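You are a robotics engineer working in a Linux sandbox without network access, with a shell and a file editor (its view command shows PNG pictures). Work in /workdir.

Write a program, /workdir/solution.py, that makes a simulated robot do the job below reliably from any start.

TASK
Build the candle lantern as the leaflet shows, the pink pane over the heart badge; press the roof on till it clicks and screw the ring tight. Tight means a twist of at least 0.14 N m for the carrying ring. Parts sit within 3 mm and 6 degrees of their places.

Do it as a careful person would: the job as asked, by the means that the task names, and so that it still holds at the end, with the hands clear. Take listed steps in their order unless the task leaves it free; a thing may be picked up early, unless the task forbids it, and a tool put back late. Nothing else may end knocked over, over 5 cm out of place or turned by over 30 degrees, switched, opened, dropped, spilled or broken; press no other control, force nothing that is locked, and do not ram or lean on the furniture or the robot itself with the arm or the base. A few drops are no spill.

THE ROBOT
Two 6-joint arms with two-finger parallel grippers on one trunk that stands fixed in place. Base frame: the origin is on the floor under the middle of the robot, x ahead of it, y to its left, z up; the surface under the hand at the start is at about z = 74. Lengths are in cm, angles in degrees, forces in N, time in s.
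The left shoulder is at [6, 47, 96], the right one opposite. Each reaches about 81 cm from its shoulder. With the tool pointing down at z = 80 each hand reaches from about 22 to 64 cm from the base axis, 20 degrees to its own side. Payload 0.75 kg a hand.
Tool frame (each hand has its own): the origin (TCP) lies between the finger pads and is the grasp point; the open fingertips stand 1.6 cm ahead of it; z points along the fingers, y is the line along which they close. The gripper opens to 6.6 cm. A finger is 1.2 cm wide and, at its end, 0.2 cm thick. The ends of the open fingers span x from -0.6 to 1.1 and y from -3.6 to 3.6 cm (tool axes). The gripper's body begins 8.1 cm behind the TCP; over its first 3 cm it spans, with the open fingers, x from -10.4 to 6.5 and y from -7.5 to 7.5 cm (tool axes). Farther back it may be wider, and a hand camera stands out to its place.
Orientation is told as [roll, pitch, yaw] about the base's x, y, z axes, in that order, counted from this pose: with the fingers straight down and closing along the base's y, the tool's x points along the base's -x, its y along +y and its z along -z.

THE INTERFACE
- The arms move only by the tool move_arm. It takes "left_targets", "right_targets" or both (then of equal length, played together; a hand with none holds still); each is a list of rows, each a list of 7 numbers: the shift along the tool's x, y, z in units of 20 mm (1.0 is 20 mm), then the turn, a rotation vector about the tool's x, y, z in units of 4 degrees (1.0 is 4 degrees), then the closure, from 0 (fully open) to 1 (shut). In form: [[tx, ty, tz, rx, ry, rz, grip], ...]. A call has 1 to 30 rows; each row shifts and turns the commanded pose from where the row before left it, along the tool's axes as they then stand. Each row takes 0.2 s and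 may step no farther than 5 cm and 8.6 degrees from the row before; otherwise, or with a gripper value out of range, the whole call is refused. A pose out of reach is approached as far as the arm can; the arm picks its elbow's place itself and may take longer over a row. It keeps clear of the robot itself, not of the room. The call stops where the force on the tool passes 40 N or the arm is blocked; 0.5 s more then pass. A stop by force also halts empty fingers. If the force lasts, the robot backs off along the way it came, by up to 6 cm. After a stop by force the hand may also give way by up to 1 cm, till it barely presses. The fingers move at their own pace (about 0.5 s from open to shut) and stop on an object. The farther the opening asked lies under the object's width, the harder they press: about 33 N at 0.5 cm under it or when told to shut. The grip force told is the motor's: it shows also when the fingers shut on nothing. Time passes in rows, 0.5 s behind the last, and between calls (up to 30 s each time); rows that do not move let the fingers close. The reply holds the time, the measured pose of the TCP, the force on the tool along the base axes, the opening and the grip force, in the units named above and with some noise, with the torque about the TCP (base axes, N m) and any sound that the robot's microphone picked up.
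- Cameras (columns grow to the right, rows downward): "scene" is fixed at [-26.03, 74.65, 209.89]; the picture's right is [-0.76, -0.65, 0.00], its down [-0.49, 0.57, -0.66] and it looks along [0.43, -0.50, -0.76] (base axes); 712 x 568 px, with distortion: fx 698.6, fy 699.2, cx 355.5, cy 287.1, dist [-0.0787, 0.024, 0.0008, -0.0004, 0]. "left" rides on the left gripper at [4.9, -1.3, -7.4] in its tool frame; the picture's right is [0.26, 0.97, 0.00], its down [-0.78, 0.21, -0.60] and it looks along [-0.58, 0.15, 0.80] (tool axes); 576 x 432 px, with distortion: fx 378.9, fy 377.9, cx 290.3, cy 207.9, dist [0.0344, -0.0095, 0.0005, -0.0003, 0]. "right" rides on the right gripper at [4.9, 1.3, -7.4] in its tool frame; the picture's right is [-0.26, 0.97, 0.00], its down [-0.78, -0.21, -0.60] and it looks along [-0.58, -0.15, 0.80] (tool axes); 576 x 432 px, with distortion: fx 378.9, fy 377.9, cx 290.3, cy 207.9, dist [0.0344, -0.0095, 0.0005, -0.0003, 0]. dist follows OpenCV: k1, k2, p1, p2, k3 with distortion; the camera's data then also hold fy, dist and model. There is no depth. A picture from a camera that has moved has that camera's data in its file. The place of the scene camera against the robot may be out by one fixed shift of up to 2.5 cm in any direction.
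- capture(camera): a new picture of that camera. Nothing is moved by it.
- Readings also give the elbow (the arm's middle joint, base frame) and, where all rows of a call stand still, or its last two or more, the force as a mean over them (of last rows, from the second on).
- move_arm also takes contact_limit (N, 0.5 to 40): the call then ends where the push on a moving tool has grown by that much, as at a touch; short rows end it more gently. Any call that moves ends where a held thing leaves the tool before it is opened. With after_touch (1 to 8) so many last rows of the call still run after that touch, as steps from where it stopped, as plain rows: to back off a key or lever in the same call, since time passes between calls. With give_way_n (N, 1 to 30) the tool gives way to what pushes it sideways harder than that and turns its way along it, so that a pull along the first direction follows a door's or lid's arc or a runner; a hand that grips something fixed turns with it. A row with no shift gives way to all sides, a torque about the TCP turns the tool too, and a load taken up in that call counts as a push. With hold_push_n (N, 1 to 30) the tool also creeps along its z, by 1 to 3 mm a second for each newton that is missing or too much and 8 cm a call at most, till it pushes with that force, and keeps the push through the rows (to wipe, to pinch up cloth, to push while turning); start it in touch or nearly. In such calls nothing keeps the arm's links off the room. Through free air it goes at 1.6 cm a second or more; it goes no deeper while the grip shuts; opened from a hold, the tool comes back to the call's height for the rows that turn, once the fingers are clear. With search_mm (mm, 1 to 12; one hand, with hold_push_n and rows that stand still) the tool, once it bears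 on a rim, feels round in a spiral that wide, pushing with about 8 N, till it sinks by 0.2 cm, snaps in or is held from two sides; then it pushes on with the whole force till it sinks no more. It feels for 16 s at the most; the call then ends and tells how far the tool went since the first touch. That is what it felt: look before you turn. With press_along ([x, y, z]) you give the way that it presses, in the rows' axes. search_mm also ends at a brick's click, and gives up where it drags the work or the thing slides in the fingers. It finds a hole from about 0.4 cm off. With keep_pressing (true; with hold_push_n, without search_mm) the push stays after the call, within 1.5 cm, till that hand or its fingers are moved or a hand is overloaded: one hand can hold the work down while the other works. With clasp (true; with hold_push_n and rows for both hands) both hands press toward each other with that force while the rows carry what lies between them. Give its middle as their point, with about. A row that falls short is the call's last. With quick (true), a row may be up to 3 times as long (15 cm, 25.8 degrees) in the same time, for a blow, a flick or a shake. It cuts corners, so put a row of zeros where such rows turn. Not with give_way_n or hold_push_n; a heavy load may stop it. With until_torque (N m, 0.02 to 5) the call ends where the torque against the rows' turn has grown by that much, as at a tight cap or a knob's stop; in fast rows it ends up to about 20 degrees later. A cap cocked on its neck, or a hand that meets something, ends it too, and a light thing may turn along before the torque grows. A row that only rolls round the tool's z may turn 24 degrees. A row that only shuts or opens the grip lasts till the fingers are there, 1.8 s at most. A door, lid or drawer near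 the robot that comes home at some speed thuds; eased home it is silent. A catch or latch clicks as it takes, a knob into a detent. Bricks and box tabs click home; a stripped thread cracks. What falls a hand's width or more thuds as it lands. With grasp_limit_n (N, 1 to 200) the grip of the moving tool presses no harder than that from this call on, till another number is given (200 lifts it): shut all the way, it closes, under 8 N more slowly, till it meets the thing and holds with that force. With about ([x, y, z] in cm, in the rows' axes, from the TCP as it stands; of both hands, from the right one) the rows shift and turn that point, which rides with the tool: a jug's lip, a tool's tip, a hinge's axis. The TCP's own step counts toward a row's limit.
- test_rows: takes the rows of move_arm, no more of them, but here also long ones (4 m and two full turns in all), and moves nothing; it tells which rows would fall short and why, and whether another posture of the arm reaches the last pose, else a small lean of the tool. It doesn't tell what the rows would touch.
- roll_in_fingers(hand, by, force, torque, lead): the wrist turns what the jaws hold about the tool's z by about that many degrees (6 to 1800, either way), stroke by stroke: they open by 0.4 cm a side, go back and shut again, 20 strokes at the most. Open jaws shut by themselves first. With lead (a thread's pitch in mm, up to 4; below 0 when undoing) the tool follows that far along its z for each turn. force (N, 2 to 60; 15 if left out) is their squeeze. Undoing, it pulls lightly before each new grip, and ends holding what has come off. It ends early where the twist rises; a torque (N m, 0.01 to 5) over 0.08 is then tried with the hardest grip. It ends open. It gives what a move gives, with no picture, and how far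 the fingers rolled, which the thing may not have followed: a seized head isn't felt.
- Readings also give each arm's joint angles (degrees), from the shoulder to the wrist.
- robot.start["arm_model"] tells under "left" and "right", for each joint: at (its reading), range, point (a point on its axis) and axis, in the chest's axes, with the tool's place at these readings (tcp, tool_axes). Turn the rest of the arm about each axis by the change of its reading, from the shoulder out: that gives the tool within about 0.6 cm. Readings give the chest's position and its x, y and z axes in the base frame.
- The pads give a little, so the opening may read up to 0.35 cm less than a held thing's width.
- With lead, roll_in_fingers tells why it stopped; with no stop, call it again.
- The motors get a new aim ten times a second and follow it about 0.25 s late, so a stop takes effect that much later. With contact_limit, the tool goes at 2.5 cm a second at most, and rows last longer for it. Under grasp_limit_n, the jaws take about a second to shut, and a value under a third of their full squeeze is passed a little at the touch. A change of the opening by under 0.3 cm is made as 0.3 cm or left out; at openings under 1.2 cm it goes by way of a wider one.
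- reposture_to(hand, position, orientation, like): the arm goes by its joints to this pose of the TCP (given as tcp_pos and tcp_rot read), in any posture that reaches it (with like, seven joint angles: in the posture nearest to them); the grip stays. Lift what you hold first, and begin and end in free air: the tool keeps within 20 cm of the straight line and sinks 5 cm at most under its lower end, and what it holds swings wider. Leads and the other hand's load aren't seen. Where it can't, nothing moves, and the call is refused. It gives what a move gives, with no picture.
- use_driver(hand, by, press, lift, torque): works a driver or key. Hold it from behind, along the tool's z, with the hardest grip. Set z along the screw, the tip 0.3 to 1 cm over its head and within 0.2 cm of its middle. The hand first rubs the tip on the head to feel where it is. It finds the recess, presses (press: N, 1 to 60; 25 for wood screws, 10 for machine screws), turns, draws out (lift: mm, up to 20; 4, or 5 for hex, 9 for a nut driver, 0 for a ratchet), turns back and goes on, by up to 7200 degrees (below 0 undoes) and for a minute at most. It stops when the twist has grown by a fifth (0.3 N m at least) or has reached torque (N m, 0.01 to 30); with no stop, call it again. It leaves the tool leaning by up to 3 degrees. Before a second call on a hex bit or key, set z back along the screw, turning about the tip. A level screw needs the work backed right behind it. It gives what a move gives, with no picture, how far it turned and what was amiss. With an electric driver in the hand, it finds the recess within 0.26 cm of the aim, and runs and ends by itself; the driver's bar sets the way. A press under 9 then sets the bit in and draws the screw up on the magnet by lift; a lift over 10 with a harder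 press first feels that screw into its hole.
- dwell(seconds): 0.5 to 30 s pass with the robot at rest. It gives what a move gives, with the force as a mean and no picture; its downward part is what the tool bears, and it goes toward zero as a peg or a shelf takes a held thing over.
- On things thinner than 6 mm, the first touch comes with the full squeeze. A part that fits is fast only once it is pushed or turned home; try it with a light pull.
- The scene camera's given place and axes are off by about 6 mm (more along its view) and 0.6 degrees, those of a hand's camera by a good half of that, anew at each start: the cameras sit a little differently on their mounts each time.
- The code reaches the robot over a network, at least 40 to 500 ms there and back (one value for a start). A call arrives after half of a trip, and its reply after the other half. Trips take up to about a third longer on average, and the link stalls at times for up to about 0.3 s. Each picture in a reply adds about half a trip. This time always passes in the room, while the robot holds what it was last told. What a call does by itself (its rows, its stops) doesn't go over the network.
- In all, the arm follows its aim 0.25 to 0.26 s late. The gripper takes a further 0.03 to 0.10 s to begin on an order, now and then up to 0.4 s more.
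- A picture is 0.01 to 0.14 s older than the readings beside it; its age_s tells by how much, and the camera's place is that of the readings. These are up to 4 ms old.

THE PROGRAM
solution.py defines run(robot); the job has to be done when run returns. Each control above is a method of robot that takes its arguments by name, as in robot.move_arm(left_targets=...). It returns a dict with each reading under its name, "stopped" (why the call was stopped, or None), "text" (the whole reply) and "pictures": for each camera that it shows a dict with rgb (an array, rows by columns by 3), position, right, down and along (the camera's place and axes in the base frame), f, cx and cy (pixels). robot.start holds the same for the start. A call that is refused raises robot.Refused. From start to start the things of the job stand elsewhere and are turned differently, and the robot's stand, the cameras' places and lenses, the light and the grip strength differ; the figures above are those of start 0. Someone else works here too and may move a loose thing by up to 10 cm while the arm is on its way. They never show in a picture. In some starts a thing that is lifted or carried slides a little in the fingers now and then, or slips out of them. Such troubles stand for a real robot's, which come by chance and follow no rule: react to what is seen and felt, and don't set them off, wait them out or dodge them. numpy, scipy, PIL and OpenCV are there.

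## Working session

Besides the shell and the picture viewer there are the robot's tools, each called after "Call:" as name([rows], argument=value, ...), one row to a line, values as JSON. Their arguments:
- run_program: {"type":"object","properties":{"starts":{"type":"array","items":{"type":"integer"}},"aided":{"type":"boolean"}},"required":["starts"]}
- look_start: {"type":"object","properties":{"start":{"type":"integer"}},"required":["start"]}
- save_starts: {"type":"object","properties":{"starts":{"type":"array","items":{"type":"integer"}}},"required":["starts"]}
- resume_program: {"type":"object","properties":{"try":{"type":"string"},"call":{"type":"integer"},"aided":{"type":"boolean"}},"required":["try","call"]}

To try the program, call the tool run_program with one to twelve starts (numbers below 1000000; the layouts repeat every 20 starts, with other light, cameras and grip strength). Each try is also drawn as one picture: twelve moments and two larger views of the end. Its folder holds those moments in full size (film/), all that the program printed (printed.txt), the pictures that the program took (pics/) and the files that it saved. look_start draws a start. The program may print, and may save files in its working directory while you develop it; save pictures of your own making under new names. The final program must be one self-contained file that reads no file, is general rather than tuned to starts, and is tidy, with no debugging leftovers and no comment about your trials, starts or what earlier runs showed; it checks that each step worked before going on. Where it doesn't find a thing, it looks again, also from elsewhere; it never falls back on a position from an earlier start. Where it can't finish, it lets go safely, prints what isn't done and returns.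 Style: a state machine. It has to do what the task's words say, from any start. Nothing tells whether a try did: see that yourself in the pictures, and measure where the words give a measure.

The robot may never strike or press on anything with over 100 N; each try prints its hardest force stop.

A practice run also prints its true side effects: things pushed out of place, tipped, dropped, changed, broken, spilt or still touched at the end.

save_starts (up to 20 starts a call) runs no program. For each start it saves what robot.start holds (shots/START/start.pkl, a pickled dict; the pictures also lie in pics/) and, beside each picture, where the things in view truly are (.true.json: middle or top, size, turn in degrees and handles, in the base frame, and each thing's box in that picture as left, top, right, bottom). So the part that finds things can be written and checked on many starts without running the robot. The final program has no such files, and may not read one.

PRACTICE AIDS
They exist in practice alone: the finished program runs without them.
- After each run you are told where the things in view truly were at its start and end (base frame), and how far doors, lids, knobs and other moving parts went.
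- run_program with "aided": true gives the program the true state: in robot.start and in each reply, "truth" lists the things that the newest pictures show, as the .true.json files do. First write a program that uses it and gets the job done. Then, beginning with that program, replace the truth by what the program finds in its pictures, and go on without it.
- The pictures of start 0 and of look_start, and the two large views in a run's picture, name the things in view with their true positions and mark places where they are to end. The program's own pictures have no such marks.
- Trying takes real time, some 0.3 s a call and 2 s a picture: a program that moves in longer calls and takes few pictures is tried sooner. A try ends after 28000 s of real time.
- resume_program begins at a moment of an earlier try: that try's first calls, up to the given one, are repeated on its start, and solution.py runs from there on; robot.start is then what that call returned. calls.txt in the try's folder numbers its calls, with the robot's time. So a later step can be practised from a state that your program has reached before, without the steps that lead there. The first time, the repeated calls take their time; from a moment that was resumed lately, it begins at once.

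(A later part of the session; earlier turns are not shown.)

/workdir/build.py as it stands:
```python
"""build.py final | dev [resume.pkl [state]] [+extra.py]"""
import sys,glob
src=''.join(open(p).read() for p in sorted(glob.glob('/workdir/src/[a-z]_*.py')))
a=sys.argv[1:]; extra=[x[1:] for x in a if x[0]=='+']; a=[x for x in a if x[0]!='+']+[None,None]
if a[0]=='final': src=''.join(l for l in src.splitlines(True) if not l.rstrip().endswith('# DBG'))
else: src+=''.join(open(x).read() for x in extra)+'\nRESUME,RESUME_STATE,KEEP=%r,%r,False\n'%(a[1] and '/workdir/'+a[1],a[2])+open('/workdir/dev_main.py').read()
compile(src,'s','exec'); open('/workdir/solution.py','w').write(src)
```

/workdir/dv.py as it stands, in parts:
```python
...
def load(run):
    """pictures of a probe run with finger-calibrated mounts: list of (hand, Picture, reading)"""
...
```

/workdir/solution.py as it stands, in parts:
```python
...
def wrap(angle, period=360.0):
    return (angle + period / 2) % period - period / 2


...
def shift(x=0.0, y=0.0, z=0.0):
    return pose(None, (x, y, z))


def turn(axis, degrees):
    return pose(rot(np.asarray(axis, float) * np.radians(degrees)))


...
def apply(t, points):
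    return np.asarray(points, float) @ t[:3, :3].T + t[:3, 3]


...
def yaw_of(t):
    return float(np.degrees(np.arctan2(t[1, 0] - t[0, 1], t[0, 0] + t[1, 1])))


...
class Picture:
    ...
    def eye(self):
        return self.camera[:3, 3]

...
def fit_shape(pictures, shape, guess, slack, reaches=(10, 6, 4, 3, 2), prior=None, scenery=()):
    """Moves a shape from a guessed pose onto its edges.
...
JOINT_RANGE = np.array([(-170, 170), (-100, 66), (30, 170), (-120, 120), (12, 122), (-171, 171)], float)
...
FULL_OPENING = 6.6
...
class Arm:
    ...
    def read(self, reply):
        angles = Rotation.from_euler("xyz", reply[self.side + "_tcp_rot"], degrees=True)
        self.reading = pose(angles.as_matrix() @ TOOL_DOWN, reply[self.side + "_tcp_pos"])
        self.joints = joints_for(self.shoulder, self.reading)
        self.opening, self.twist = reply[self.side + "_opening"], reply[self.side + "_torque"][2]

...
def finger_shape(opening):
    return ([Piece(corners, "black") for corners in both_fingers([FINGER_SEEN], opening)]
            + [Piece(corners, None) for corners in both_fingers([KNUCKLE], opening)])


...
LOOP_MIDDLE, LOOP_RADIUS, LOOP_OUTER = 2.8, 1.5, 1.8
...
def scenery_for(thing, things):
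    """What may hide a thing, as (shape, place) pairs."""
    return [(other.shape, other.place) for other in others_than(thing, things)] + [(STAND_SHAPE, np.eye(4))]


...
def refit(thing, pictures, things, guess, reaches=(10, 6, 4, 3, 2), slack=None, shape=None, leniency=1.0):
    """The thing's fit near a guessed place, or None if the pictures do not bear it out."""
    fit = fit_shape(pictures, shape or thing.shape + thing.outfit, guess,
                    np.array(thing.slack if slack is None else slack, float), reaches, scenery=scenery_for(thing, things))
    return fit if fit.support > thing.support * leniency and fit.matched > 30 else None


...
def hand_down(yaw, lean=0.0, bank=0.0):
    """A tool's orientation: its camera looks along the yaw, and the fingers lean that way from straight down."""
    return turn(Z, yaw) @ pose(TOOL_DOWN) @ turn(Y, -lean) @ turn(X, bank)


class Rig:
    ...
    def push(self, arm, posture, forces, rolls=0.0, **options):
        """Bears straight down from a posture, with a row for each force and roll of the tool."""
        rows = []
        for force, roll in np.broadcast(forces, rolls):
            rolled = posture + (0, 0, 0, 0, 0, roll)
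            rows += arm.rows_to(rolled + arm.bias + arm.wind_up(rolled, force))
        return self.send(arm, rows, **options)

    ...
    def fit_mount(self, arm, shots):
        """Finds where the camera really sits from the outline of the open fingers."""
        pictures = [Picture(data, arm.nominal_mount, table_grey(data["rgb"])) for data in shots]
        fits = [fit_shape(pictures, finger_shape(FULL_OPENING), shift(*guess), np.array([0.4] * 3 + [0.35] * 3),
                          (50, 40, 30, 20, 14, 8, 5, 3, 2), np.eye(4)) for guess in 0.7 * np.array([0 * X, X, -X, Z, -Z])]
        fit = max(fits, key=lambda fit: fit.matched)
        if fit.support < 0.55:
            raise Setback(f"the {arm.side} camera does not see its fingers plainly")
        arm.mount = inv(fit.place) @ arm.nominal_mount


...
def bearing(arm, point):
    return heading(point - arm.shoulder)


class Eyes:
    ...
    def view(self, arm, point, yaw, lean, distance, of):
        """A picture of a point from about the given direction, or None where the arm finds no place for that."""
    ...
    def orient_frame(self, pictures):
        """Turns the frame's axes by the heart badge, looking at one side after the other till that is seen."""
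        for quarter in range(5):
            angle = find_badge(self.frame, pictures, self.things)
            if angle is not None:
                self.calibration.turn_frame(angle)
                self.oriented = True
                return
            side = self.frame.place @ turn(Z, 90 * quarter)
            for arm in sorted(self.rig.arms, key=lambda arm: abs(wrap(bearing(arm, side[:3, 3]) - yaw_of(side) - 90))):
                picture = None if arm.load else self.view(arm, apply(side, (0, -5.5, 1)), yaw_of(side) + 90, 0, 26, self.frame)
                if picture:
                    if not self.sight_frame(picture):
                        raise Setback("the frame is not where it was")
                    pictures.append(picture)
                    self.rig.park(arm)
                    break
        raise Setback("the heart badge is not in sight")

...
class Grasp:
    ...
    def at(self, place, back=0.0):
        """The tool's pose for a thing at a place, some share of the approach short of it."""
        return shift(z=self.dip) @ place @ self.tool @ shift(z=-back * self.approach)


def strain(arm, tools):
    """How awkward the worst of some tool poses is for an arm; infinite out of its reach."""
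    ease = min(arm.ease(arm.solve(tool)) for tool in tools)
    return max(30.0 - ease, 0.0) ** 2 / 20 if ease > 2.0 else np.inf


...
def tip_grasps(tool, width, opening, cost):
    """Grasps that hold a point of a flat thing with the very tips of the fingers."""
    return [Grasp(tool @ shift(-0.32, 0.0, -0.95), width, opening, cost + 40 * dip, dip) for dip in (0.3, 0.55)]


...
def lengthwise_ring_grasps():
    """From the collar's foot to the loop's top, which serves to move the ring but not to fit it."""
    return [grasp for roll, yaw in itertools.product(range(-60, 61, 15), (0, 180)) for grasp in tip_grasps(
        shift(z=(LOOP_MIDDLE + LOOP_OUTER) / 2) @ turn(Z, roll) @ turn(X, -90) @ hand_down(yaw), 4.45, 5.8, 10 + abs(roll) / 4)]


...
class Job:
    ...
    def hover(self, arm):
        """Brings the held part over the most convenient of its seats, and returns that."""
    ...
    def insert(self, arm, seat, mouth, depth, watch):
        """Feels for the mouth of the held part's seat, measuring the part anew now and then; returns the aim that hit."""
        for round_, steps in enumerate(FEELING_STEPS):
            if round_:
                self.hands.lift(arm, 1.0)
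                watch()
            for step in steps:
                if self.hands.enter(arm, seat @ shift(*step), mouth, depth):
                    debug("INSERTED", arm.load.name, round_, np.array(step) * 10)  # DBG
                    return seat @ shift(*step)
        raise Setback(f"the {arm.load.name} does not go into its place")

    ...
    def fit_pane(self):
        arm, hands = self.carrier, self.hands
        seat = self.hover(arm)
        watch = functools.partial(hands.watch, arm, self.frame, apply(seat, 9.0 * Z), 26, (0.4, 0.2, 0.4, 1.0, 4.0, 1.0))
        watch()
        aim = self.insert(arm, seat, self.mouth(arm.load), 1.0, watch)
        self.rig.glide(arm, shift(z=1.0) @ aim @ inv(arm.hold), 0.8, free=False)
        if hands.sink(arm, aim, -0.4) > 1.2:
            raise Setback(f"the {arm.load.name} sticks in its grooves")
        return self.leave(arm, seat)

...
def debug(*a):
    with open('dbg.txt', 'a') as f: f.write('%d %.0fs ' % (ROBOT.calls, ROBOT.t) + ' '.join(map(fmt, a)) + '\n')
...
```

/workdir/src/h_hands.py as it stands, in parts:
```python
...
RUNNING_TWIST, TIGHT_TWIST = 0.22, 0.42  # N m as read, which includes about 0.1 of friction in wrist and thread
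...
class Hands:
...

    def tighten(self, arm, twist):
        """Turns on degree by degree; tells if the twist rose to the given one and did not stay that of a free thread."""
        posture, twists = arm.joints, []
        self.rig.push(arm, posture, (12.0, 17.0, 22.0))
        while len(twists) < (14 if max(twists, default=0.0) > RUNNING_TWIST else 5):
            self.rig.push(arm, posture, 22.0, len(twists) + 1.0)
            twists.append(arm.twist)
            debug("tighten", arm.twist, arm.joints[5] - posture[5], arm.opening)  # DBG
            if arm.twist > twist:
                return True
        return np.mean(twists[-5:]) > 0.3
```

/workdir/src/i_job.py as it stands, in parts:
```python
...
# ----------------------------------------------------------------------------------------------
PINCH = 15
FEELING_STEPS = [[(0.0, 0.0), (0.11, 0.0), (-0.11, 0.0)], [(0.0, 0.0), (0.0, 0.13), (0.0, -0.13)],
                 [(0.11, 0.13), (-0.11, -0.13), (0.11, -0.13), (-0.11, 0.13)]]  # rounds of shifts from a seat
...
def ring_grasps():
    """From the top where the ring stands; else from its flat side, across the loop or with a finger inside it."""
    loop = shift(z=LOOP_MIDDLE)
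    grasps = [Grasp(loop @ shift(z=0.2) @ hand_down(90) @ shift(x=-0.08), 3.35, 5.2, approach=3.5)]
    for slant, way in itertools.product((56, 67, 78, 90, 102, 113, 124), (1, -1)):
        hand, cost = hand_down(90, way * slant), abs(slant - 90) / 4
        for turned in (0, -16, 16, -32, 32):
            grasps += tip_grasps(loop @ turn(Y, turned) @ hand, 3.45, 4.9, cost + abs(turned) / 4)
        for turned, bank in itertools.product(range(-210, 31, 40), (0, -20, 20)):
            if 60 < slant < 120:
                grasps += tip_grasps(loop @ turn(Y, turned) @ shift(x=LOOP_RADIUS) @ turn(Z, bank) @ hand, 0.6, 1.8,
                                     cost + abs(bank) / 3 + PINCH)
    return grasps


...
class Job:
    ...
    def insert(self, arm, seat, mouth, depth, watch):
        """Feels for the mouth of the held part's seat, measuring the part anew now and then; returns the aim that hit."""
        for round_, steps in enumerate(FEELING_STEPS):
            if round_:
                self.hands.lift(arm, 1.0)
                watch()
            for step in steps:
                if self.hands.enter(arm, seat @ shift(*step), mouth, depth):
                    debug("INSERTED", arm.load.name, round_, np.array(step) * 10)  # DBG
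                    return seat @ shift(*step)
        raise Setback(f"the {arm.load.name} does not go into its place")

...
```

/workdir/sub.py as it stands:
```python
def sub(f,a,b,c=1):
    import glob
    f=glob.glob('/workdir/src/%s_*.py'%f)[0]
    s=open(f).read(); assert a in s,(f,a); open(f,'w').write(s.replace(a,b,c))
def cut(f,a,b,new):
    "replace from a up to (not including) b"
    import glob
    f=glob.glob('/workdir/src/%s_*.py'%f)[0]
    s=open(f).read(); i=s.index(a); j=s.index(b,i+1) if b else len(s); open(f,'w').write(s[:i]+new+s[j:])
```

```bash
cd /workdir; cat > e1.py <<'E'
from sub import *
cut('h','''        """Turns on degree by degree;''','''        return np.mean(twists[-5:]) > 0.3
''','''XXX''')
E
cat sub.py; python - <<'E'
import re
p='/workdir/src/h_hands.py'; s=open(p).read()
i=s.index('    def tighten(')
s=s[:i]+'''    def tighten(self, arm, twist):
        """Turns on degree by degree; tells if the twist rose to the given one, or stayed high for a long way."""
        posture, twists = arm.joints, []
        self.rig.push(arm, posture, (12.0, 17.0, 22.0))
        for roll in np.arange(1.0, min(36.0, JOINT_RANGE[5, 1] - posture[5])):
            self.rig.push(arm, posture, 22.0, roll)
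            twists.append(arm.twist)
            debug("tighten", arm.twist, arm.joints[5] - posture[5], arm.opening)  # DBG
            if arm.twist > twist:
                return True
            if len(twists) >= 5 and max(twists[-5:]) < RUNNING_TWIST:
                break
        return len(twists) > 30 and np.mean(twists[-10:]) > RUNNING_TWIST + 0.06
'''
open(p,'w').write(s)
p='/workdir/src/i_job.py'; s=open(p).read()
s=s.replace('PINCH = 15\n','').replace('cost + abs(bank) / 3 + PINCH)','cost + abs(bank) / 3 + 15.0)')
s=s.replace('''        for round_, steps in enumerate(FEELING_STEPS):
            if round_:
''','''        for steps in FEELING_STEPS:
            if steps is not FEELING_STEPS[0]:
''').replace('arm.load.name, round_, np','arm.load.name, FEELING_STEPS.index(steps), np')
open(p,'w').write(s)
E
python build.py final; awk 'length>120 {print FILENAME": "FNR": "length}' solution.py | wc -l; awk 'length>120 {print FNR": "$0}' solution.py; python -m pyflakes solution.py 2>&1 | head; sed -n 1,111p src/a_geom.py
```

```text
def sub(f,a,b,c=1):
    import glob
    f=glob.glob('/workdir/src/%s_*.py'%f)[0]
    s=open(f).read(); assert a in s,(f,a); open(f,'w').write(s.replace(a,b,c))
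def cut(f,a,b,new):
    "replace from a up to (not including) b"
    import glob
    f=glob.glob('/workdir/src/%s_*.py'%f)[0]
    s=open(f).read(); i=s.index(a); j=s.index(b,i+1) if b else len(s); open(f,'w').write(s[:i]+new+s[j:])
11
867:                     np.array(thing.slack if slack is None else slack, float), reaches, scenery=scenery_for(thing, things))
1163:                           (50, 40, 30, 20, 14, 8, 5, 3, 2), np.eye(4)) for guess in 0.7 * np.array([0 * X, X, -X, Z, -Z])]
1361:                 picture = None if arm.load else self.view(arm, apply(side, (0, -5.5, 1)), yaw_of(side) + 90, 0, 26, self.frame)
1398:             fit = (refit(board, pictures, self.things, board.place, (14, 10, 6, 4), (0.5, 0.5, 0.1, 0.3, 0.3, 3), leniency=1.9)
1548:                 ends = [(strain(arm, [grasp.at(place, 0.6), shift(z=lift) @ grasp.at(place)]), place) for place in places]
1551:                     options.append((min(cost for cost, _ in starts) + min(cost for cost, _ in ends), grasp, starts, ends))
1759:                   abs(abs(lean) - 90) / 3 - opening) for lean in (-110, -90, -70, 70, 90, 110) for opening in (5.8, 4.8)]
1790:         shift(z=(LOOP_MIDDLE + LOOP_OUTER) / 2) @ turn(Z, roll) @ turn(X, -90) @ hand_down(yaw), 4.45, 5.8, 10 + abs(roll) / 4)]
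2053:         """Feels for the mouth of the held part's seat, measuring the part anew now and then; returns the aim that hit."""
2084:         watch = functools.partial(hands.watch, arm, self.frame, apply(seat, 9.0 * Z), 26, (0.4, 0.2, 0.4, 1.0, 4.0, 1.0))
2105:         watch = functools.partial(hands.watch, arm, self.things["roof"], seat[:3, 3], 22, (0.4, 0.4, 0.4, 8.0, 5.0, 5.0))
python3.13: No module named pyflakes
import contextlib
import functools
import itertools

import cv2
import numpy as np
from scipy.spatial import ConvexHull
from scipy.spatial.transform import Rotation

# ----------------------------------------------------------------------------------------------
# Poses (4 x 4 matrices; centimetres, and degrees at the interfaces)
# ----------------------------------------------------------------------------------------------
X, Y, Z = np.eye(3)
TOOL_DOWN = np.diag([-1.0, 1.0, -1.0])


def unit(v):
    v = np.asarray(v, float)
    return v / np.maximum(np.linalg.norm(v, axis=-1, keepdims=True), 1e-12)


def norm(v):
    return float(np.linalg.norm(v))


def wrap(angle, period=360.0):
    return (angle + period / 2) % period - period / 2


def rot(vector):
    """Rotation matrix of a rotation vector in radians."""
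    return cv2.Rodrigues(np.asarray(vector, float))[0]


def rotvec(matrix):
    return Rotation.from_matrix(matrix[:3, :3]).as_rotvec()


def pose(rotation=None, position=(0.0, 0.0, 0.0)):
    out = np.eye(4)
    if rotation is not None:
        out[:3, :3] = rotation
    out[:3, 3] = position
    return out


def shift(x=0.0, y=0.0, z=0.0):
    return pose(None, (x, y, z))


def turn(axis, degrees):
    return pose(rot(np.asarray(axis, float) * np.radians(degrees)))


def inv(t):
    return pose(t[:3, :3].T, -t[:3, :3].T @ t[:3, 3])


def apply(t, points):
    return np.asarray(points, float) @ t[:3, :3].T + t[:3, 3]


def upright(x, y, z, yaw=0.0):
    return shift(x, y, z) @ turn(Z, yaw)


def yaw_of(t):
    return float(np.degrees(np.arctan2(t[1, 0] - t[0, 1], t[0, 0] + t[1, 1])))


def angle_between(a, b):
    return float(np.degrees(np.arccos(np.clip(unit(a) @ unit(b), -1.0, 1.0))))


def tilt_of(t):
    return angle_between(t[:3, 2], Z)


def swing(a, b):
    """The smallest rotation that takes direction a to direction b."""
    return rot(unit(np.cross(a, b)) * np.radians(angle_between(a, b)))


def frame_from(z, y, position=(0.0, 0.0, 0.0)):
    z = unit(z)
    x = unit(np.cross(y, z))
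    return pose(np.column_stack([x, np.cross(z, x), z]), position)


def gap(a, b):
    """Distance and angle between two poses."""
    return norm(a[:3, 3] - b[:3, 3]), float(np.degrees(norm(rotvec(inv(a) @ b))))


def blend(a, b, share):
    return pose(a[:3, :3] @ rot(share * rotvec(inv(a) @ b)), a[:3, 3] + share * (b[:3, 3] - a[:3, 3]))


def in_radians(step):
    return np.concatenate([step[:3], np.radians(step[3:])])


def nudge(t, step):
    """Pose t moved by a small shift and turn, both in the parent's axes, about its own origin."""
    return pose(rot(step[3:6]) @ t[:3, :3], t[:3, 3] + step[:3])


def offset(a, b):
    """The nudge that takes pose a to pose b."""
    return np.concatenate([b[:3, 3] - a[:3, 3], rotvec(b[:3, :3] @ a[:3, :3].T)])
```

```bash
cd /workdir; cat > e1.py <<'E'
from sub import *
sub('e','''    fit = fit_shape(pictures, shape or thing.shape + thing.outfit, guess,
                    np.array(thing.slack if slack is None else slack, float), reaches, scenery=scenery_for(thing, things))
''','''    shape, slack = shape or thing.shape + thing.outfit, np.array(thing.slack if slack is None else slack, float)
    fit = fit_shape(pictures, shape, guess, slack, reaches, scenery=scenery_for(thing, things))
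''')
sub('f','''        fits = [fit_shape(pictures, finger_shape(FULL_OPENING), shift(*guess), np.array([0.4] * 3 + [0.35] * 3),
                          (50, 40, 30, 20, 14, 8, 5, 3, 2), np.eye(4)) for guess in 0.7 * np.array([0 * X, X, -X, Z, -Z])]
''','''        slack, reaches = np.array([0.4] * 3 + [0.35] * 3), (50, 40, 30, 20, 14, 8, 5, 3, 2)
        fits = [fit_shape(pictures, finger_shape(FULL_OPENING), shift(*guess), slack, reaches, np.eye(4))
                for guess in 0.7 * np.array([0 * X, X, -X, Z, -Z])]
''')
sub('g','''            for arm in sorted(self.rig.arms, key=lambda arm: abs(wrap(bearing(arm, side[:3, 3]) - yaw_of(side) - 90))):
                picture = None if arm.load else self.view(arm, apply(side, (0, -5.5, 1)), yaw_of(side) + 90, 0, 26, self.frame)
''','''            spot, facing = apply(side, (0, -5.5, 1)), yaw_of(side) + 90
            for arm in sorted(self.rig.free_arms, key=lambda arm: abs(wrap(bearing(arm, spot) - facing))):
                picture = self.view(arm, spot, facing, 0, 26, self.frame)
''')
sub('g','''            fit = (refit(board, pictures, self.things, board.place, (14, 10, 6, 4), (0.5, 0.5, 0.1, 0.3, 0.3, 3), leniency=1.9)
''','''            slack = (0.5, 0.5, 0.1, 0.3, 0.3, 3.0)
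            fit = (refit(board, pictures, self.things, board.place, (14, 10, 6, 4), slack, leniency=1.9)
''')
sub('h','''                ends = [(strain(arm, [grasp.at(place, 0.6), shift(z=lift) @ grasp.at(place)]), place) for place in places]
''','''                ends = [(strain(arm, [grasp.at(place, 0.6), shift(z=lift) @ grasp.at(place)]), place)
                        for place in places]
''')
sub('h','''                    options.append((min(cost for cost, _ in starts) + min(cost for cost, _ in ends), grasp, starts, ends))
''','''                    bound = min(cost for cost, _ in starts) + min(cost for cost, _ in ends)
                    options.append((bound, grasp, starts, ends))
''')
sub('i','''                  abs(abs(lean) - 90) / 3 - opening) for lean in (-110, -90, -70, 70, 90, 110) for opening in (5.8, 4.8)]
''','''                  abs(abs(lean) - 90) / 3 - opening)
            for lean in (-110, -90, -70, 70, 90, 110) for opening in (5.8, 4.8)]
''')
sub('i','''    return [grasp for roll, yaw in itertools.product(range(-60, 61, 15), (0, 180)) for grasp in tip_grasps(
        shift(z=(LOOP_MIDDLE + LOOP_OUTER) / 2) @ turn(Z, roll) @ turn(X, -90) @ hand_down(yaw), 4.45, 5.8, 10 + abs(roll) / 4)]
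''','''    grasps, middle = [], shift(z=(LOOP_MIDDLE + LOOP_OUTER) / 2)
    for roll, yaw in itertools.product(range(-60, 61, 15), (0, 180)):
        grasps += tip_grasps(middle @ turn(Z, roll) @ turn(X, -90) @ hand_down(yaw), 4.45, 5.8, 10.0 + abs(roll) / 4)
    return grasps
''')
sub('i','''"""Feels for the mouth of the held part's seat, measuring the part anew now and then; returns the aim that hit."""''','''"""Feels for the mouth of the held part's seat, with a new look now and then; returns the aim that hit."""''')
sub('i','''        seat = self.hover(arm)
        watch = functools.partial(hands.watch, arm, self.frame, apply(seat, 9.0 * Z), 26, (0.4, 0.2, 0.4, 1.0, 4.0, 1.0))
''','''        seat, slack = self.hover(arm), (0.4, 0.2, 0.4, 1.0, 4.0, 1.0)
        watch = functools.partial(hands.watch, arm, self.frame, apply(seat, 9.0 * Z), 26, slack)
''')
sub('i','''        seat = self.hover(arm)
        watch = functools.partial(hands.watch, arm, self.frame, apply(seat, -Z), 28, (0.4, 0.4, 0.4, 4.0, 4.0, 4.0))
''','''        seat, slack = self.hover(arm), (0.4, 0.4, 0.4, 4.0, 4.0, 4.0)
        watch = functools.partial(hands.watch, arm, self.frame, apply(seat, -Z), 28, slack)
''')
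sub('i','''        seat = self.hover(arm)
        watch = functools.partial(hands.watch, arm, self.things["roof"], seat[:3, 3], 22, (0.4, 0.4, 0.4, 8.0, 5.0, 5.0))
''','''        seat, slack = self.hover(arm), (0.4, 0.4, 0.4, 8.0, 5.0, 5.0)
        watch = functools.partial(hands.watch, arm, self.things["roof"], seat[:3, 3], 22, slack)
''')
E
python e1.py; python build.py final; awk 'length>120 {print FNR": "$0}' solution.py; cp solution.py old/final_026b.py; python build.py dev; cat > rep.sh <<'E'
#!/bin/bash
# rep.sh RUN : compact report
for r in runs/$1_*; do echo -n "== ${r:9} "; grep -E "INSERTED" $r/dbg.txt | sed 's/ pane//' | awk '{printf "%s%s%s ", substr($4,1,2), $5, ($6=="[0" && $7=="0]") ? "" : "+"}'; echo -n "| "; grep -E " sits " $r/dbg.txt | sed 's/.*\[//; s/\]//; s/-//g' | awk '{for(i=1;i<=3;i++) if($i>m) m=$i; if($4>t) t=$4} END {printf "sit %s %s ", m, t}'; grep " push " $r/dbg.txt | tail -1 | awk '{printf "push %d ", $4}'; grep " stroke " $r/dbg.txt | tail -1 | awk '{printf "turn %d ", $NF+$4}';  grep tighten $r/dbg.txt | awk '{n++; v=$4} END {printf "%dx %s ", n, v}'; grep -E "SETBACK|SITS|view failed|no base|Traceback" $r/dbg.txt | sed 's/ [0-9]*s / /; s/SETBACK the //' | cut -c1-60 | tr '\n' ';'; echo; done
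E
chmod +x rep.sh; ./rep.sh 026 | head -3
```

```text
== start61 ca0 pi0 ye2+ bl0+ gr0 ro0 ri0 | sit  0.23 push 30 turn 1466 2x 0.53 
== start62 ca0 pi0 ye0 bl1 gr0+ ro0 ri0 | sit 0.1 0.35 push 34 turn 1435 11x 0.65 
== start63 ca0 pi0 ye0 bl0 gr0+ ro0 ri0 | sit 0.1 0.31 push 30 turn 1457 2x 0.55 
```

Call:
run_program(starts=[80,85,87,89,90,91,92,93,88,84,98,83])

```text
start 80: the program ran to its end; ended at 1117 s after 420 calls; force stops 0; side effects: none; picture: runs/027_start80/film.png
truly, at the start (base frame, cm): lantern frame middle [36.9, 5.4, 79.9], turned -138.0 degrees; cream lantern candle middle [30.0, -27.0, 78.1], turned -127.0 degrees; pink pane middle [45.1, 24.0, 80.3], turned -76.0 degrees; yellow pane middle [35.4, 21.6, 80.3], turned -76.0 degrees; blue pane middle [50.0, 25.2, 80.3], turned -76.0 degrees; green pane middle [40.3, 22.8, 80.3], turned -76.0 degrees; lantern roof middle [47.1, -24.9, 78.1], turned -158.0 degrees; carrying ring middle [41.0, -12.3, 75.9], turned 157.0 degrees; pane board middle [42.7, 23.4, 75.5], turned -76.0 degrees; roof board middle [38.1, -17.2, 75.0], turned -71.0 degrees; lantern leaflet middle [70.5, 11.3, 87.3], turned -77.0 degrees
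truly, at the end (base frame, cm): lantern frame middle [27.9, -1.5, 79.9], turned -127.0 degrees; pink pane middle [24.8, 0.9, 80.6], turned 53.0 degrees; yellow pane middle [25.6, -4.8, 80.6], turned -37.0 degrees; blue pane middle [31.2, -4.0, 80.6], turned -127.0 degrees; lantern roof middle [28.0, -1.5, 88.3], turned -127.0 degrees; carrying ring middle [28.0, -1.5, 92.9], turned 66.0 degrees; pane board middle [42.7, 23.5, 75.5], turned -76.0 degrees; roof board middle [38.2, -17.2, 75.0], turned -71.0 degrees
The lantern is built.
calls 420 t 1117

start 85: the program ran to its end; ended at 1013 s after 428 calls; force stops 0; side effects: none; picture: runs/027_start85/film.png
truly, at the start (base frame, cm): lantern frame middle [54.6, -2.2, 79.9], turned -50.0 degrees; cream lantern candle middle [40.4, -16.3, 78.1], turned 54.0 degrees; pink pane middle [41.4, 22.4, 80.3], turned -110.0 degrees; yellow pane middle [32.0, 25.7, 80.3], turned -110.0 degrees; blue pane middle [46.1, 20.7, 80.3], turned -110.0 degrees; green pane middle [36.7, 24.0, 80.3], turned -110.0 degrees; lantern roof middle [50.7, -30.3, 78.3], turned -142.0 degrees; carrying ring middle [35.5, -30.0, 75.6], turned -163.0 degrees; pane board middle [39.1, 23.2, 75.5], turned -110.0 degrees; roof board middle [45.0, -24.0, 75.0], turned -105.0 degrees
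truly, at the end (base frame, cm): lantern frame middle [33.2, -2.0, 79.9], turned -24.0 degrees; pink pane middle [31.5, -5.6, 80.6], turned -24.0 degrees; yellow pane middle [36.8, -3.6, 80.6], turned -114.0 degrees; blue pane middle [34.9, 1.7, 80.6], turned 156.0 degrees; green pane middle [29.5, -0.3, 80.6], turned -115.0 degrees; lantern roof middle [33.2, -1.9, 88.3], turned 66.0 degrees; carrying ring middle [33.2, -1.9, 92.9], turned 66.0 degrees; pane board middle [38.9, 23.3, 75.5], turned -110.0 degrees; roof board middle [45.4, -23.8, 75.0], turned -105.0 degrees
The lantern is built.
calls 428 t 1013

start 87: the program ran to its end; ended at 1236 s after 556 calls; force stops 0; side effects: none; picture: runs/027_start87/film.png
truly, at the start (base frame, cm): lantern frame middle [48.1, -3.7, 79.9], turned -42.0 degrees; cream lantern candle middle [35.2, -34.0, 76.9], turned 122.0 degrees; pink pane middle [47.0, 27.0, 80.3], turned -100.0 degrees; yellow pane middle [37.2, 28.8, 80.3], turned -100.0 degrees; blue pane middle [51.9, 26.1, 80.3], turned -100.0 degrees; green pane middle [42.1, 27.9, 80.3], turned -100.0 degrees; lantern roof middle [53.1, -22.5, 78.3], turned -50.0 degrees; carrying ring middle [31.5, -20.7, 75.3], turned -96.0 degrees; roof board middle [43.8, -24.3, 75.0], turned -95.0 degrees; pane board middle [44.5, 27.4, 75.5], turned -100.0 degrees
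truly, at the end (base frame, cm): lantern frame middle [33.2, -1.7, 79.9], turned -19.0 degrees; pink pane middle [32.0, -5.4, 80.6], turned -19.0 degrees; green pane middle [29.5, -0.3, 80.6], turned 71.0 degrees; lantern roof middle [33.2, -1.6, 88.3], turned -19.0 degrees; carrying ring middle [33.2, -1.6, 92.9], turned -153.0 degrees; pane board middle [44.4, 27.5, 75.5], turned -100.0 degrees; roof board middle [43.8, -24.3, 75.0], turned -95.0 degrees
Setback: the ring does not go into its place.
The lantern is built.
calls 556 t 1236

start 89: the program ran to its end; ended at 1117 s after 526 calls; force stops 0; side effects: none; picture: runs/027_start89/film.png
truly, at the start (base frame, cm): lantern frame middle [51.6, -2.8, 79.9], turned -9.0 degrees; cream lantern candle middle [32.3, -19.1, 75.9], turned 75.0 degrees; pink pane middle [47.5, 19.2, 80.3], turned -91.0 degrees; yellow pane middle [37.5, 19.4, 80.3], turned -91.0 degrees; blue pane middle [52.5, 19.1, 80.3], turned -91.0 degrees; green pane middle [42.5, 19.3, 80.3], turned -91.0 degrees; lantern roof middle [50.1, -24.2, 78.3], turned 58.0 degrees; carrying ring middle [42.4, -36.8, 75.4], turned 48.0 degrees; roof board middle [48.7, -26.7, 75.0], turned -82.0 degrees; pane board middle [45.0, 19.3, 75.5], turned -91.0 degrees
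truly, at the end (base frame, cm): lantern frame middle [38.0, -2.5, 79.9], turned -28.0 degrees; pink pane middle [36.1, -6.0, 80.6], turned -27.0 degrees; blue pane middle [39.9, 1.1, 80.6], turned -28.0 degrees; green pane middle [34.5, -0.5, 80.6], turned -118.0 degrees; lantern roof middle [38.0, -2.4, 88.3], turned 62.0 degrees; carrying ring middle [38.0, -2.4, 92.9], turned 168.0 degrees; roof board middle [48.7, -26.7, 75.0], turned -82.0 degrees; pane board middle [44.9, 19.3, 75.5], turned -91.0 degrees
The lantern is built.
calls 526 t 1117

start 90: the program ran to its end; ended at 1122 s after 482 calls; force stops 0; side effects: none; picture: runs/027_start90/film.png
truly, at the start (base frame, cm): lantern frame middle [54.6, -10.4, 79.9], turned -32.0 degrees; cream lantern candle middle [30.9, -42.2, 75.9], turned 145.0 degrees; pink pane middle [49.6, 13.1, 80.3], turned -108.0 degrees; yellow pane middle [40.1, 16.2, 80.3], turned -108.0 degrees; blue pane middle [54.4, 11.6, 80.3], turned -108.0 degrees; green pane middle [44.8, 14.7, 80.3], turned -108.0 degrees; lantern roof middle [56.6, -39.1, 78.3], turned 171.0 degrees; carrying ring middle [41.3, -36.5, 76.0], turned -173.0 degrees; pane board middle [47.2, 13.9, 75.5], turned -108.0 degrees; roof board middle [47.3, -33.2, 75.0], turned -110.0 degrees; lantern leaflet middle [75.0, -5.6, 87.3], turned -87.0 degrees
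truly, at the end (base frame, cm): lantern frame middle [33.7, -3.0, 79.9], turned -25.0 degrees; pink pane middle [32.1, -6.6, 80.6], turned -25.0 degrees; yellow pane middle [37.4, -4.6, 80.6], turned -115.0 degrees; green pane middle [30.2, -1.3, 80.6], turned -115.0 degrees; lantern roof middle [33.8, -2.9, 88.3], turned 65.0 degrees; carrying ring middle [33.8, -2.9, 92.9], turned -174.0 degrees; roof board middle [47.3, -33.2, 75.0], turned -111.0 degrees
Setback: the candle is no longer where it was.
The lantern is built.
calls 482 t 1122

start 91: the program ran to its end; ended at 1250 s after 538 calls; force stops 0; side effects: none; picture: runs/027_start91/film.png
truly, at the start (base frame, cm): lantern frame middle [43.6, 3.3, 79.9], turned 10.0 degrees; cream lantern candle middle [33.7, -19.0, 78.1], turned -91.0 degrees; pink pane middle [45.6, 32.4, 80.3], turned -77.0 degrees; yellow pane middle [35.8, 30.1, 80.3], turned -77.0 degrees; blue pane middle [50.4, 33.5, 80.3], turned -77.0 degrees; green pane middle [40.7, 31.3, 80.3], turned -77.0 degrees; lantern roof middle [50.9, -15.6, 78.3], turned 57.0 degrees; carrying ring middle [44.9, -25.0, 75.7], turned -20.0 degrees; pane board middle [43.1, 31.8, 75.5], turned -77.0 degrees; roof board middle [43.8, -16.1, 75.0], turned -110.0 degrees
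truly, at the end (base frame, cm): lantern frame middle [32.1, 1.7, 79.9], turned -5.0 degrees; pink pane middle [31.7, -2.2, 80.6], turned -5.0 degrees; green pane middle [28.1, 2.1, 80.6], turned 85.0 degrees; lantern roof middle [32.1, 1.8, 88.3], turned 85.0 degrees; carrying ring middle [32.1, 1.8, 92.9], turned -125.0 degrees; pane board middle [42.9, 31.8, 75.5], turned -77.0 degrees
Setback: the frame is no longer where it was.
Setback: the right arm was stopped: stopped in row 7 (right hand): the held thing left the tool; the commanded pose is now the measured one.
The lantern is built.
calls 538 t 1250

start 92: the program ran to its end; ended at 1211 s after 552 calls; force stops 0; side effects: none; picture: runs/027_start92/film.png
truly, at the start (base frame, cm): lantern frame middle [34.0, 0.6, 79.9], turned -107.0 degrees; cream lantern candle middle [50.3, -26.6, 76.9], turned 53.0 degrees; pink pane middle [42.5, 21.3, 80.3], turned -92.0 degrees; yellow pane middle [32.5, 21.6, 80.3], turned -92.0 degrees; blue pane middle [47.5, 21.2, 80.3], turned -92.0 degrees; green pane middle [37.5, 21.5, 80.3], turned -92.0 degrees; lantern roof middle [31.8, -22.5, 78.3], turned -108.0 degrees; carrying ring middle [44.1, -38.3, 75.1], turned 49.0 degrees; roof board middle [37.0, -29.1, 75.0], turned -77.0 degrees; lantern leaflet middle [67.3, -14.7, 87.3], turned -85.0 degrees; pane board middle [40.0, 21.4, 75.5], turned -92.0 degrees
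truly, at the end (base frame, cm): lantern frame middle [29.1, -1.8, 79.9], turned -111.0 degrees; pink pane middle [25.4, -0.4, 80.6], turned 69.0 degrees; yellow pane middle [27.8, -5.6, 80.6], turned 159.0 degrees; blue pane middle [33.0, -3.3, 80.6], turned -111.0 degrees; green pane middle [30.6, 1.9, 80.6], turned 159.0 degrees; lantern roof middle [29.2, -1.9, 88.3], turned -111.0 degrees; carrying ring middle [29.2, -1.9, 92.9], turned 83.0 degrees; roof board middle [37.0, -29.1, 75.0], turned -77.0 degrees; pane board middle [39.6, 21.5, 75.5], turned -92.0 degrees
Setback: the ring does not go into its place.
The lantern is built.
calls 552 t 1211

start 93: the program ran to its end; ended at 1134 s after 489 calls; force stops 0; side effects: none; picture: runs/027_start93/film.png
truly, at the start (base frame, cm): lantern frame middle [47.7, 2.7, 79.9], turned 82.0 degrees; cream lantern candle middle [44.4, -12.3, 78.1], turned 131.0 degrees; pink pane middle [47.7, 20.9, 80.3], turned -104.0 degrees; yellow pane middle [38.0, 23.3, 80.3], turned -104.0 degrees; blue pane middle [52.6, 19.7, 80.3], turned -104.0 degrees; green pane middle [42.9, 22.1, 80.3], turned -104.0 degrees; lantern roof middle [46.1, -29.1, 78.2], turned 102.0 degrees; carrying ring middle [53.3, -9.2, 75.3], turned -28.0 degrees; pane board middle [45.3, 21.5, 75.5], turned -104.0 degrees; roof board middle [43.6, -19.9, 75.0], turned -82.0 degrees
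truly, at the end (base frame, cm): lantern frame middle [28.2, -1.6, 79.9], turned 76.0 degrees; blue pane middle [24.2, -0.7, 80.6], turned -104.0 degrees; green pane middle [27.1, -5.5, 80.6], turned -14.0 degrees; lantern roof middle [28.1, -1.6, 88.3], turned -104.0 degrees; carrying ring middle [28.1, -1.6, 92.9], turned 61.0 degrees; pane board middle [45.1, 21.6, 75.5], turned -104.0 degrees; roof board middle [43.6, -19.9, 75.0], turned -82.0 degrees
Setback: the blue pane sticks in its rack.
The lantern is built.
calls 489 t 1134

start 88: the program ran to its end; ended at 1255 s after 558 calls; force stops 0; side effects: none; picture: runs/027_start88/film.png
truly, at the start (base frame, cm): lantern frame middle [38.9, -0.8, 79.9], turned -31.0 degrees; cream lantern candle middle [28.8, -9.2, 75.9], turned -174.0 degrees; pink pane middle [43.7, 20.6, 80.3], turned -73.0 degrees; yellow pane middle [34.1, 17.7, 80.3], turned -73.0 degrees; blue pane middle [48.5, 22.0, 80.3], turned -73.0 degrees; green pane middle [38.9, 19.1, 80.3], turned -73.0 degrees; lantern roof middle [41.8, -20.7, 78.3], turned -52.0 degrees; carrying ring middle [20.0, -24.9, 75.0], turned -173.0 degrees; roof board middle [32.1, -23.4, 75.0], turned -79.0 degrees; pane board middle [41.3, 19.8, 75.5], turned -73.0 degrees; lantern leaflet middle [68.3, -3.8, 87.3], turned -98.0 degrees
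truly, at the end (base frame, cm): lantern frame middle [29.5, 0.9, 79.9], turned -17.0 degrees; pink pane middle [28.4, -2.8, 80.6], turned -17.0 degrees; blue pane middle [30.7, 4.8, 80.6], turned -17.0 degrees; green pane middle [25.7, 2.2, 80.6], turned -107.0 degrees; lantern roof middle [29.5, 1.0, 88.3], turned 163.0 degrees; carrying ring middle [29.5, 1.0, 92.9], turned -166.0 degrees; roof board middle [32.2, -23.4, 75.0], turned -79.0 degrees; pane board middle [41.3, 19.9, 75.5], turned -74.0 degrees
Setback: the ring lies where the hand cannot take it.
The lantern is built.
calls 558 t 1255

start 84: the program ran to its end; ended at 930 s after 428 calls; force stops 0; side effects: none; picture: runs/027_start84/film.png
truly, at the start (base frame, cm): lantern frame middle [46.5, 1.0, 79.9], turned 162.0 degrees; cream lantern candle middle [30.2, -17.0, 78.1], turned 145.0 degrees; pink pane middle [51.4, 19.0, 80.3], turned -93.0 degrees; yellow pane middle [41.5, 19.5, 80.3], turned -93.0 degrees; blue pane middle [56.4, 18.8, 80.3], turned -93.0 degrees; green pane middle [46.4, 19.3, 80.3], turned -93.0 degrees; lantern roof middle [49.2, -13.4, 77.9], turned -3.0 degrees; carrying ring middle [32.3, -34.0, 75.0], turned -114.0 degrees; roof board middle [39.8, -23.1, 75.0], turned -84.0 degrees; pane board middle [48.9, 19.1, 75.5], turned -93.0 degrees
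truly, at the end (base frame, cm): lantern frame middle [33.2, -3.1, 79.9], turned 161.0 degrees; pink pane middle [34.5, 0.5, 80.6], turned -19.0 degrees; yellow pane middle [29.4, -1.9, 80.6], turned -109.0 degrees; blue pane middle [31.9, -7.0, 80.6], turned -20.0 degrees; lantern roof middle [33.2, -3.2, 88.3], turned -20.0 degrees; carrying ring middle [33.2, -3.2, 92.9], turned 85.0 degrees; roof board middle [39.8, -23.1, 75.0], turned -85.0 degrees
The lantern is built.
calls 428 t 930

start 98: the program ran to its end; ended at 1116 s after 514 calls; force stops 0; side effects: none; picture: runs/027_start98/film.png
truly, at the start (base frame, cm): lantern frame middle [42.9, -11.3, 79.9], turned 14.0 degrees; cream lantern candle middle [31.2, -20.8, 75.9], turned 10.0 degrees; pink pane middle [38.4, 5.7, 80.3], turned -82.0 degrees; yellow pane middle [28.5, 4.4, 80.3], turned -82.0 degrees; blue pane middle [43.4, 6.4, 80.3], turned -82.0 degrees; green pane middle [33.5, 5.1, 80.3], turned -82.0 degrees; lantern roof middle [38.7, -34.2, 78.5], turned 158.0 degrees; carrying ring middle [54.1, -32.2, 74.7], turned -14.0 degrees; pane board middle [36.0, 5.4, 75.5], turned -82.0 degrees; roof board middle [40.7, -32.0, 75.0], turned -88.0 degrees
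truly, at the end (base frame, cm): lantern frame middle [36.0, -11.7, 79.9], turned -26.0 degrees; pink pane middle [34.3, -15.2, 80.6], turned 154.0 degrees; yellow pane middle [39.6, -13.4, 80.6], turned -116.0 degrees; green pane middle [32.4, -9.9, 80.6], turned -116.0 degrees; lantern roof middle [36.0, -11.6, 88.3], turned -116.0 degrees; carrying ring middle [36.0, -11.6, 92.9], turned -162.0 degrees; roof board middle [40.7, -32.0, 75.0], turned -88.0 degrees
The lantern is built.
calls 514 t 1116

start 83: the program ran to its end; ended at 1039 s after 455 calls; force stops 0; side effects: none; picture: runs/027_start83/film.png
truly, at the start (base frame, cm): lantern frame middle [50.2, 7.9, 79.9], turned 130.0 degrees; cream lantern candle middle [34.9, -9.2, 78.1], turned -16.0 degrees; pink pane middle [41.5, 30.3, 80.3], turned -59.0 degrees; yellow pane middle [33.0, 25.1, 80.3], turned -59.0 degrees; blue pane middle [45.8, 32.9, 80.3], turned -59.0 degrees; green pane middle [37.3, 27.7, 80.3], turned -59.0 degrees; lantern roof middle [50.3, -18.7, 78.3], turned 81.0 degrees; carrying ring middle [46.4, -8.7, 75.3], turned 174.0 degrees; pane board middle [39.4, 29.0, 75.5], turned -59.0 degrees; roof board middle [39.3, -16.9, 75.0], turned -101.0 degrees; lantern leaflet middle [77.2, 17.1, 87.3], turned -107.0 degrees
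truly, at the end (base frame, cm): lantern frame middle [31.5, 0.9, 79.9], turned 163.0 degrees; pink pane middle [32.7, 4.7, 80.6], turned 163.0 degrees; yellow pane middle [27.7, 2.0, 80.6], turned -107.0 degrees; blue pane middle [30.4, -2.9, 80.6], turned 163.0 degrees; lantern roof middle [31.5, 0.9, 88.3], turned 73.0 degrees; carrying ring middle [31.5, 0.9, 92.9], turned -167.0 degrees; pane board middle [39.3, 29.0, 75.5], turned -59.0 degrees; roof board middle [39.3, -16.9, 75.0], turned -101.0 degrees
The lantern is built.
calls 455 t 1039
```

```bash
cd /workdir; ./rep.sh 027; for s in 87 92; do echo; awk '/STATE fit_ring/{f=1} /STATE screw_ring/{f=0} f' runs/027_start$s/dbg.txt | grep -v -E " sink | sight | hover " | cut -c1-150 | head -48; done
```

```text
== start80 ca0 pi0 ye0 bl0 gr0 ro0+ ri0 | sit 0.1 0.28 push 30 turn 1457 3x 0.44 143 SITS NOT pink pane right 2;318 gauge no base;328 gauge no base;
== start83 ca0 pi0 ye0 bl0+ gr0 ro0 ri0 | sit 0.1 0.40 push 30 turn 1434 19x 0.58 
== start84 ca0 pi0 ye0 bl0 gr0 ro0 ri0 | sit 0.1 0.34 push 26 turn 1433 11x 0.45 
== start85 ca0 pi0 ye0 bl0 gr0 ro0+ ri0 | sit 0.1 0.44 push 30 turn 1456 4x 0.60 
== start87 ca0 pi1+ ye1 bl0 gr0 ro0 ri0 | sit  0.33 push 30 turn 1434 11x 0.47 435 ring does not go into its place;
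== start88 ca0 pi0 ye0 bl0 gr0 ro0 ri0 | sit 0.1 0.30 push 30 turn 1436 19x 0.44 369 ring lies where the hand cannot take it;
== start89 ca2+ pi0+ ye0 bl0 gr0 ro0 ri0 | sit 0.1 0.58 push 30 turn 1470 3x 0.47 
== start90 ca0 pi0 ye0 bl0 gr0 ro0 ri0 | sit 0.1 0.62 push 30 turn 1461 2x 0.53 72 candle is no longer where it was;
== start91 ca0 pi0 ye0+ bl0+ gr0 ro0 ri1 | sit 0.1 0.45 push 30 turn 1445 3x 0.68 42 frame is no longer where it was;375 right arm was stopped: stopped in row 7 (right hand): th;
== start92 ca0 pi0 ye1+ bl0+ gr0 ro0 ri0 | sit 0.1 0.59 push 30 turn 1435 14x 0.52 361 gauge no base;378 gauge no base;395 gauge no base;418 ring does not go into its place;447 gauge no base;
== start93 ca0 pi0 ye0 bl0+ gr0 ro0 ri0 | sit 0.1 0.51 push 30 turn 1459 5x 0.54 202 blue pane sticks in its rack;371 gauge no base;388 gauge no base;
== start98 ca0 pi0 ye0 bl1+ gr0 ro0+ ri0 | sit 0.1 0.23 push 34 turn 1435 16x 0.56 

368 821s == STATE fit_ring
376 839s gauge left 141 0.82 [0.6 0.3 0.0 -0.0 0.1 0.1] (115 0.85 [0.8 0.5 -0.6 0.5 -2.1 -2.1])
376 839s gauge left 132 0.84 [0.1 0.3 -0.2 -0.1 -0.0 0.2] (109 0.74 [2.3 1.7 -0.6 0.7 -2.5 -0.3])
376 839s gauge right 68 0.73 [-0.4 -0.2 0.1 0.0 0.0 0.1] (170 0.63 [1.8 -0.2 -2.3 1.0 -2.6 -1.3])
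376 839s gauged [2.2 -0.1 -1.7 1.0 -2.2 -1.0] [0.4 0.4 0.4 0.7 0.7 1.1]
379 845s sunk [-0.7 -0.7 -1.4] False
384 853s sunk [-1.6 -0.3 1.4] False
388 859s sunk [-1.9 -0.8 2.0] False
390 862s lifted 1.57
395 871s gauge left 142 0.82 [0.6 0.5 -0.0 -0.0 0.1 0.1] (118 0.84 [0.6 1.4 1.5 0.9 -3.4 -2.2])
395 871s gauge left 131 0.84 [0.2 0.3 0.1 -0.1 0.0 0.2] (118 0.81 [2.5 2.5 1.4 1.9 -3.9 -0.1])
395 871s gauge right 61 0.75 [-0.2 -0.1 0.1 0.0 0.0 0.1] (170 0.63 [2.0 1.2 0.5 1.5 -4.2 -1.0])
395 871s gauged [2.2 1.1 0.7 1.6 -3.8 -0.9] [0.4 0.4 0.4 0.7 0.7 1.1]
398 877s sunk [-1.0 -0.3 -1.1] False
402 883s sunk [-0.6 -0.5 -1.5] False
407 891s sunk [0.3 0.1 -1.4] False
409 894s lifted -0.54
414 903s gauge left 147 0.84 [0.6 0.3 -0.0 0.0 0.1 0.1] (117 0.85 [-0.5 0.5 2.1 -0.8 -0.7 -0.8])
414 903s gauge left 138 0.86 [0.3 0.5 0.3 -0.1 0.0 0.1] (127 0.86 [1.0 0.7 1.7 0.2 -0.5 0.4])
414 903s gauge right 75 0.63 [-0.2 -0.2 0.1 -0.0 -0.1 0.1] (179 0.67 [0.6 -0.2 1.5 0.1 0.1 0.9])
414 903s gauged [0.7 0.0 1.3 -0.3 -0.2 0.3] [0.4 0.4 0.4 0.7 0.7 1.0]
420 913s sunk [-0.6 -0.7 -1.5] False
425 921s sunk [-2.4 -0.7 0.7] False
431 930s sunk [-0.9 -0.5 -0.4] False
434 935s sunk [0.2 -0.2 0.0] False
435 937s SETBACK the ring does not go into its place
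435 937s == STATE recover
437 945s == STATE check_frame
444 965s == STATE fit_ring
450 979s gauge left 186 0.87 [-0.5 0.5 0.0 -0.2 -0.4 -0.0] (112 0.84 [3.1 3.1 -0.5 5.6 -8.2 -1.9])
450 979s gauge left 119 0.82 [0.2 0.5 0.1 -0.2 0.1 0.2] (125 0.83 [4.0 4.0 -1.6 5.0 -7.9 -2.3])
450 979s gauge right 71 0.60 [-0.7 -0.9 0.0 0.0 -0.1 0.1] (183 0.71 [4.8 4.0 -1.6 6.4 -8.8 -1.2])
450 979s gauged [4.6 3.7 -1.6 6.3 -8.3 -1.5] [0.4 0.4 0.4 0.6 0.7 0.9]
454 986s sunk [-0.2 0.1 -3.9] True
454 986s INSERTED ring 0 [0 0]
460 997s gauge left 132 0.90 [0.3 0.3 0.1 -0.2 -0.1 0.0] (117 0.90 [-2.1 -0.3 1.6 -0.2 -0.4 -0.1])
460 997s gauge left 133 0.88 [0.6 0.7 0.3 -0.3 0.2 0.1] (112 0.82 [-0.1 -1.0 -1.2 2.4 -1.2 -0.2])
460 997s gauge right 0 0.00 [0 0 0 0 0 0] (174 0.66 [-0.3 -0.9 0.2 -0.1 -0.7 0.3])
460 997s gauged [-0.5 -0.2 0.2 0.0 -0.6 0.1] [0.6 0.5 0.5 0.7 0.9 0.9]
460 997s on the stud [0.2 -0.2 4.2]
464 1009s == STATE check_part
468 1016s gauge left 90 0.96 [0.4 0.2 -0.6 0.0 0.0 0.2] (97 0.76 [0.5 -1.1 -2.0 1.6 -0.6 -0.2])
468 1016s gauge left 96 0.99 [0.9 0.7 -0.5 -0.0 0.0 0.1] (119 0.94 [-0.9 0.3 1.2 -0.0 0.1 -0.2])
468 1016s gauged [0.0 0.2 0.1 0.3 -0.1 -0.1] [0.8 0.7 1.0 1.1 1.1 1.3]
468 1016s sits ring left [-0.0 0.0 0.0] 0.29

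354 782s == STATE fit_ring
361 799s gauge left 188 0.75 [-0.3 0.5 0.8 -0.3 0.4 -0.3] (52 0.83 [-0.4 0.2 1.2 -0.2 -1.3 0.7])
361 799s gauge no base
361 799s gauge right 0 0.00 [0 0 0 0 0 0] (188 0.70 [-2.4 -0.3 1.3 -0.9 -0.9 0.9])
361 799s gauged [-0.6 0.0 1.2 -0.9 -1.0 0.8] [0.8 1.5 1.0 0.6 0.9 1.3]
364 805s sunk [-0.3 0.8 0.2] False
368 811s sunk [-0.5 0.1 -0.9] False
371 816s sunk [-0.6 0.3 0.5] False
373 819s lifted 0.59
378 826s gauge left 177 0.79 [-0.5 0.6 0.8 -0.3 0.3 -0.2] (51 0.84 [-0.1 0.4 0.4 -0.0 0.2 0.3])
378 826s gauge no base
378 826s gauge right 0 0.00 [0 0 0 0 0 0] (184 0.69 [-2.2 -0.5 0.5 0.0 0.3 0.2])
378 826s gauged [-0.3 0.1 0.3 -0.0 0.3 0.2] [0.8 1.5 1.0 0.6 0.9 1.4]
380 830s sunk [-0.2 -0.3 -0.8] False
384 837s sunk [-0.4 0.1 -0.1] False
388 843s sunk [-0.1 0.4 -0.2] False
390 846s lifted 2.79
395 853s gauge left 162 0.78 [-0.4 0.5 0.7 -0.2 0.2 -0.2] (51 0.86 [-0.5 0.1 0.8 0.2 1.2 0.2])
395 853s gauge no base
395 853s gauge right 0 0.00 [0 0 0 0 0 0] (186 0.69 [-2.1 -0.4 1.1 0.1 0.8 -0.1])
395 853s gauged [-0.4 0.0 0.8 0.1 0.9 -0.1] [0.8 1.5 1.0 0.6 0.9 1.4]
401 863s sunk [-1.1 0.5 -0.6] False
406 871s sunk [-0.5 0.7 0.1] False
410 878s sunk [-1.0 0.4 -0.5] False
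417 888s sunk [-0.1 0.3 -0.4] False
418 890s SETBACK the ring does not go into its place
418 890s == STATE recover
419 892s lifted 1.66
421 902s == STATE check_frame
428 921s == STATE fit_ring
436 938s gauge left 99 0.72 [0.2 2.0 0.4 0.0 -0.1 -0.1] None
436 938s gauge left 112 0.64 [-0.7 -0.3 0.4 0.1 0.1 -0.1] (73 0.86 [-0.5 -0.3 -1.1 -2.1 0.6 3.2])
436 938s gauge right 0 0.00 [0 0 0 0 0 0] (183 0.68 [-2.7 -2.0 -0.8 -4.5 1.1 3.5])
436 938s gauged [-0.6 -0.6 -0.8 -4.5 1.1 3.4] [0.7 1.4 0.9 0.6 0.7 1.2]
441 948s sunk [-0.5 0.3 -3.4] True
441 948s INSERTED ring 0 [0 0]
447 955s gauge left 129 0.81 [-0.0 1.1 0.5 -0.3 0.2 -0.0] (42 0.79 [-0.5 -0.7 0.2 -0.3 -1.1 1.8])
447 955s gauge no base
447 955s gauge right 54 0.68 [-2.8 -0.7 0.1 -0.1 -0.1 -0.1] (187 0.71 [0.4 -1.0 0.4 -0.2 0.6 0.5])
447 955s gauged [-0.5 -0.5 0.1 -0.2 0.4 0.5] [0.6 0.4 0.3 0.6 0.9 1.5]
447 955s on the stud [0.2 -0.0 3.6]
452 969s == STATE check_part
456 976s gauge left 98 0.99 [-0.6 -0.2 -0.1 0.1 0.0 -0.1] (55 0.72 [0.1 0.2 0.3 -1.0 -0.1 0.2])
456 976s gauge left 101 0.99 [-0.3 -0.4 -0.4 -0.0 0.0 -0.1] (130 0.95 [-1.0 0.4 1.2 -0.0 -0.4 0.4])
456 976s gauged [0.1 0.1 0.1 -0.0 -0.0 0.2] [0.8 0.7 1.0 1.3 1.0 1.4]
456 976s sits ring left [0.0 0.0 0.0] 0.03
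```

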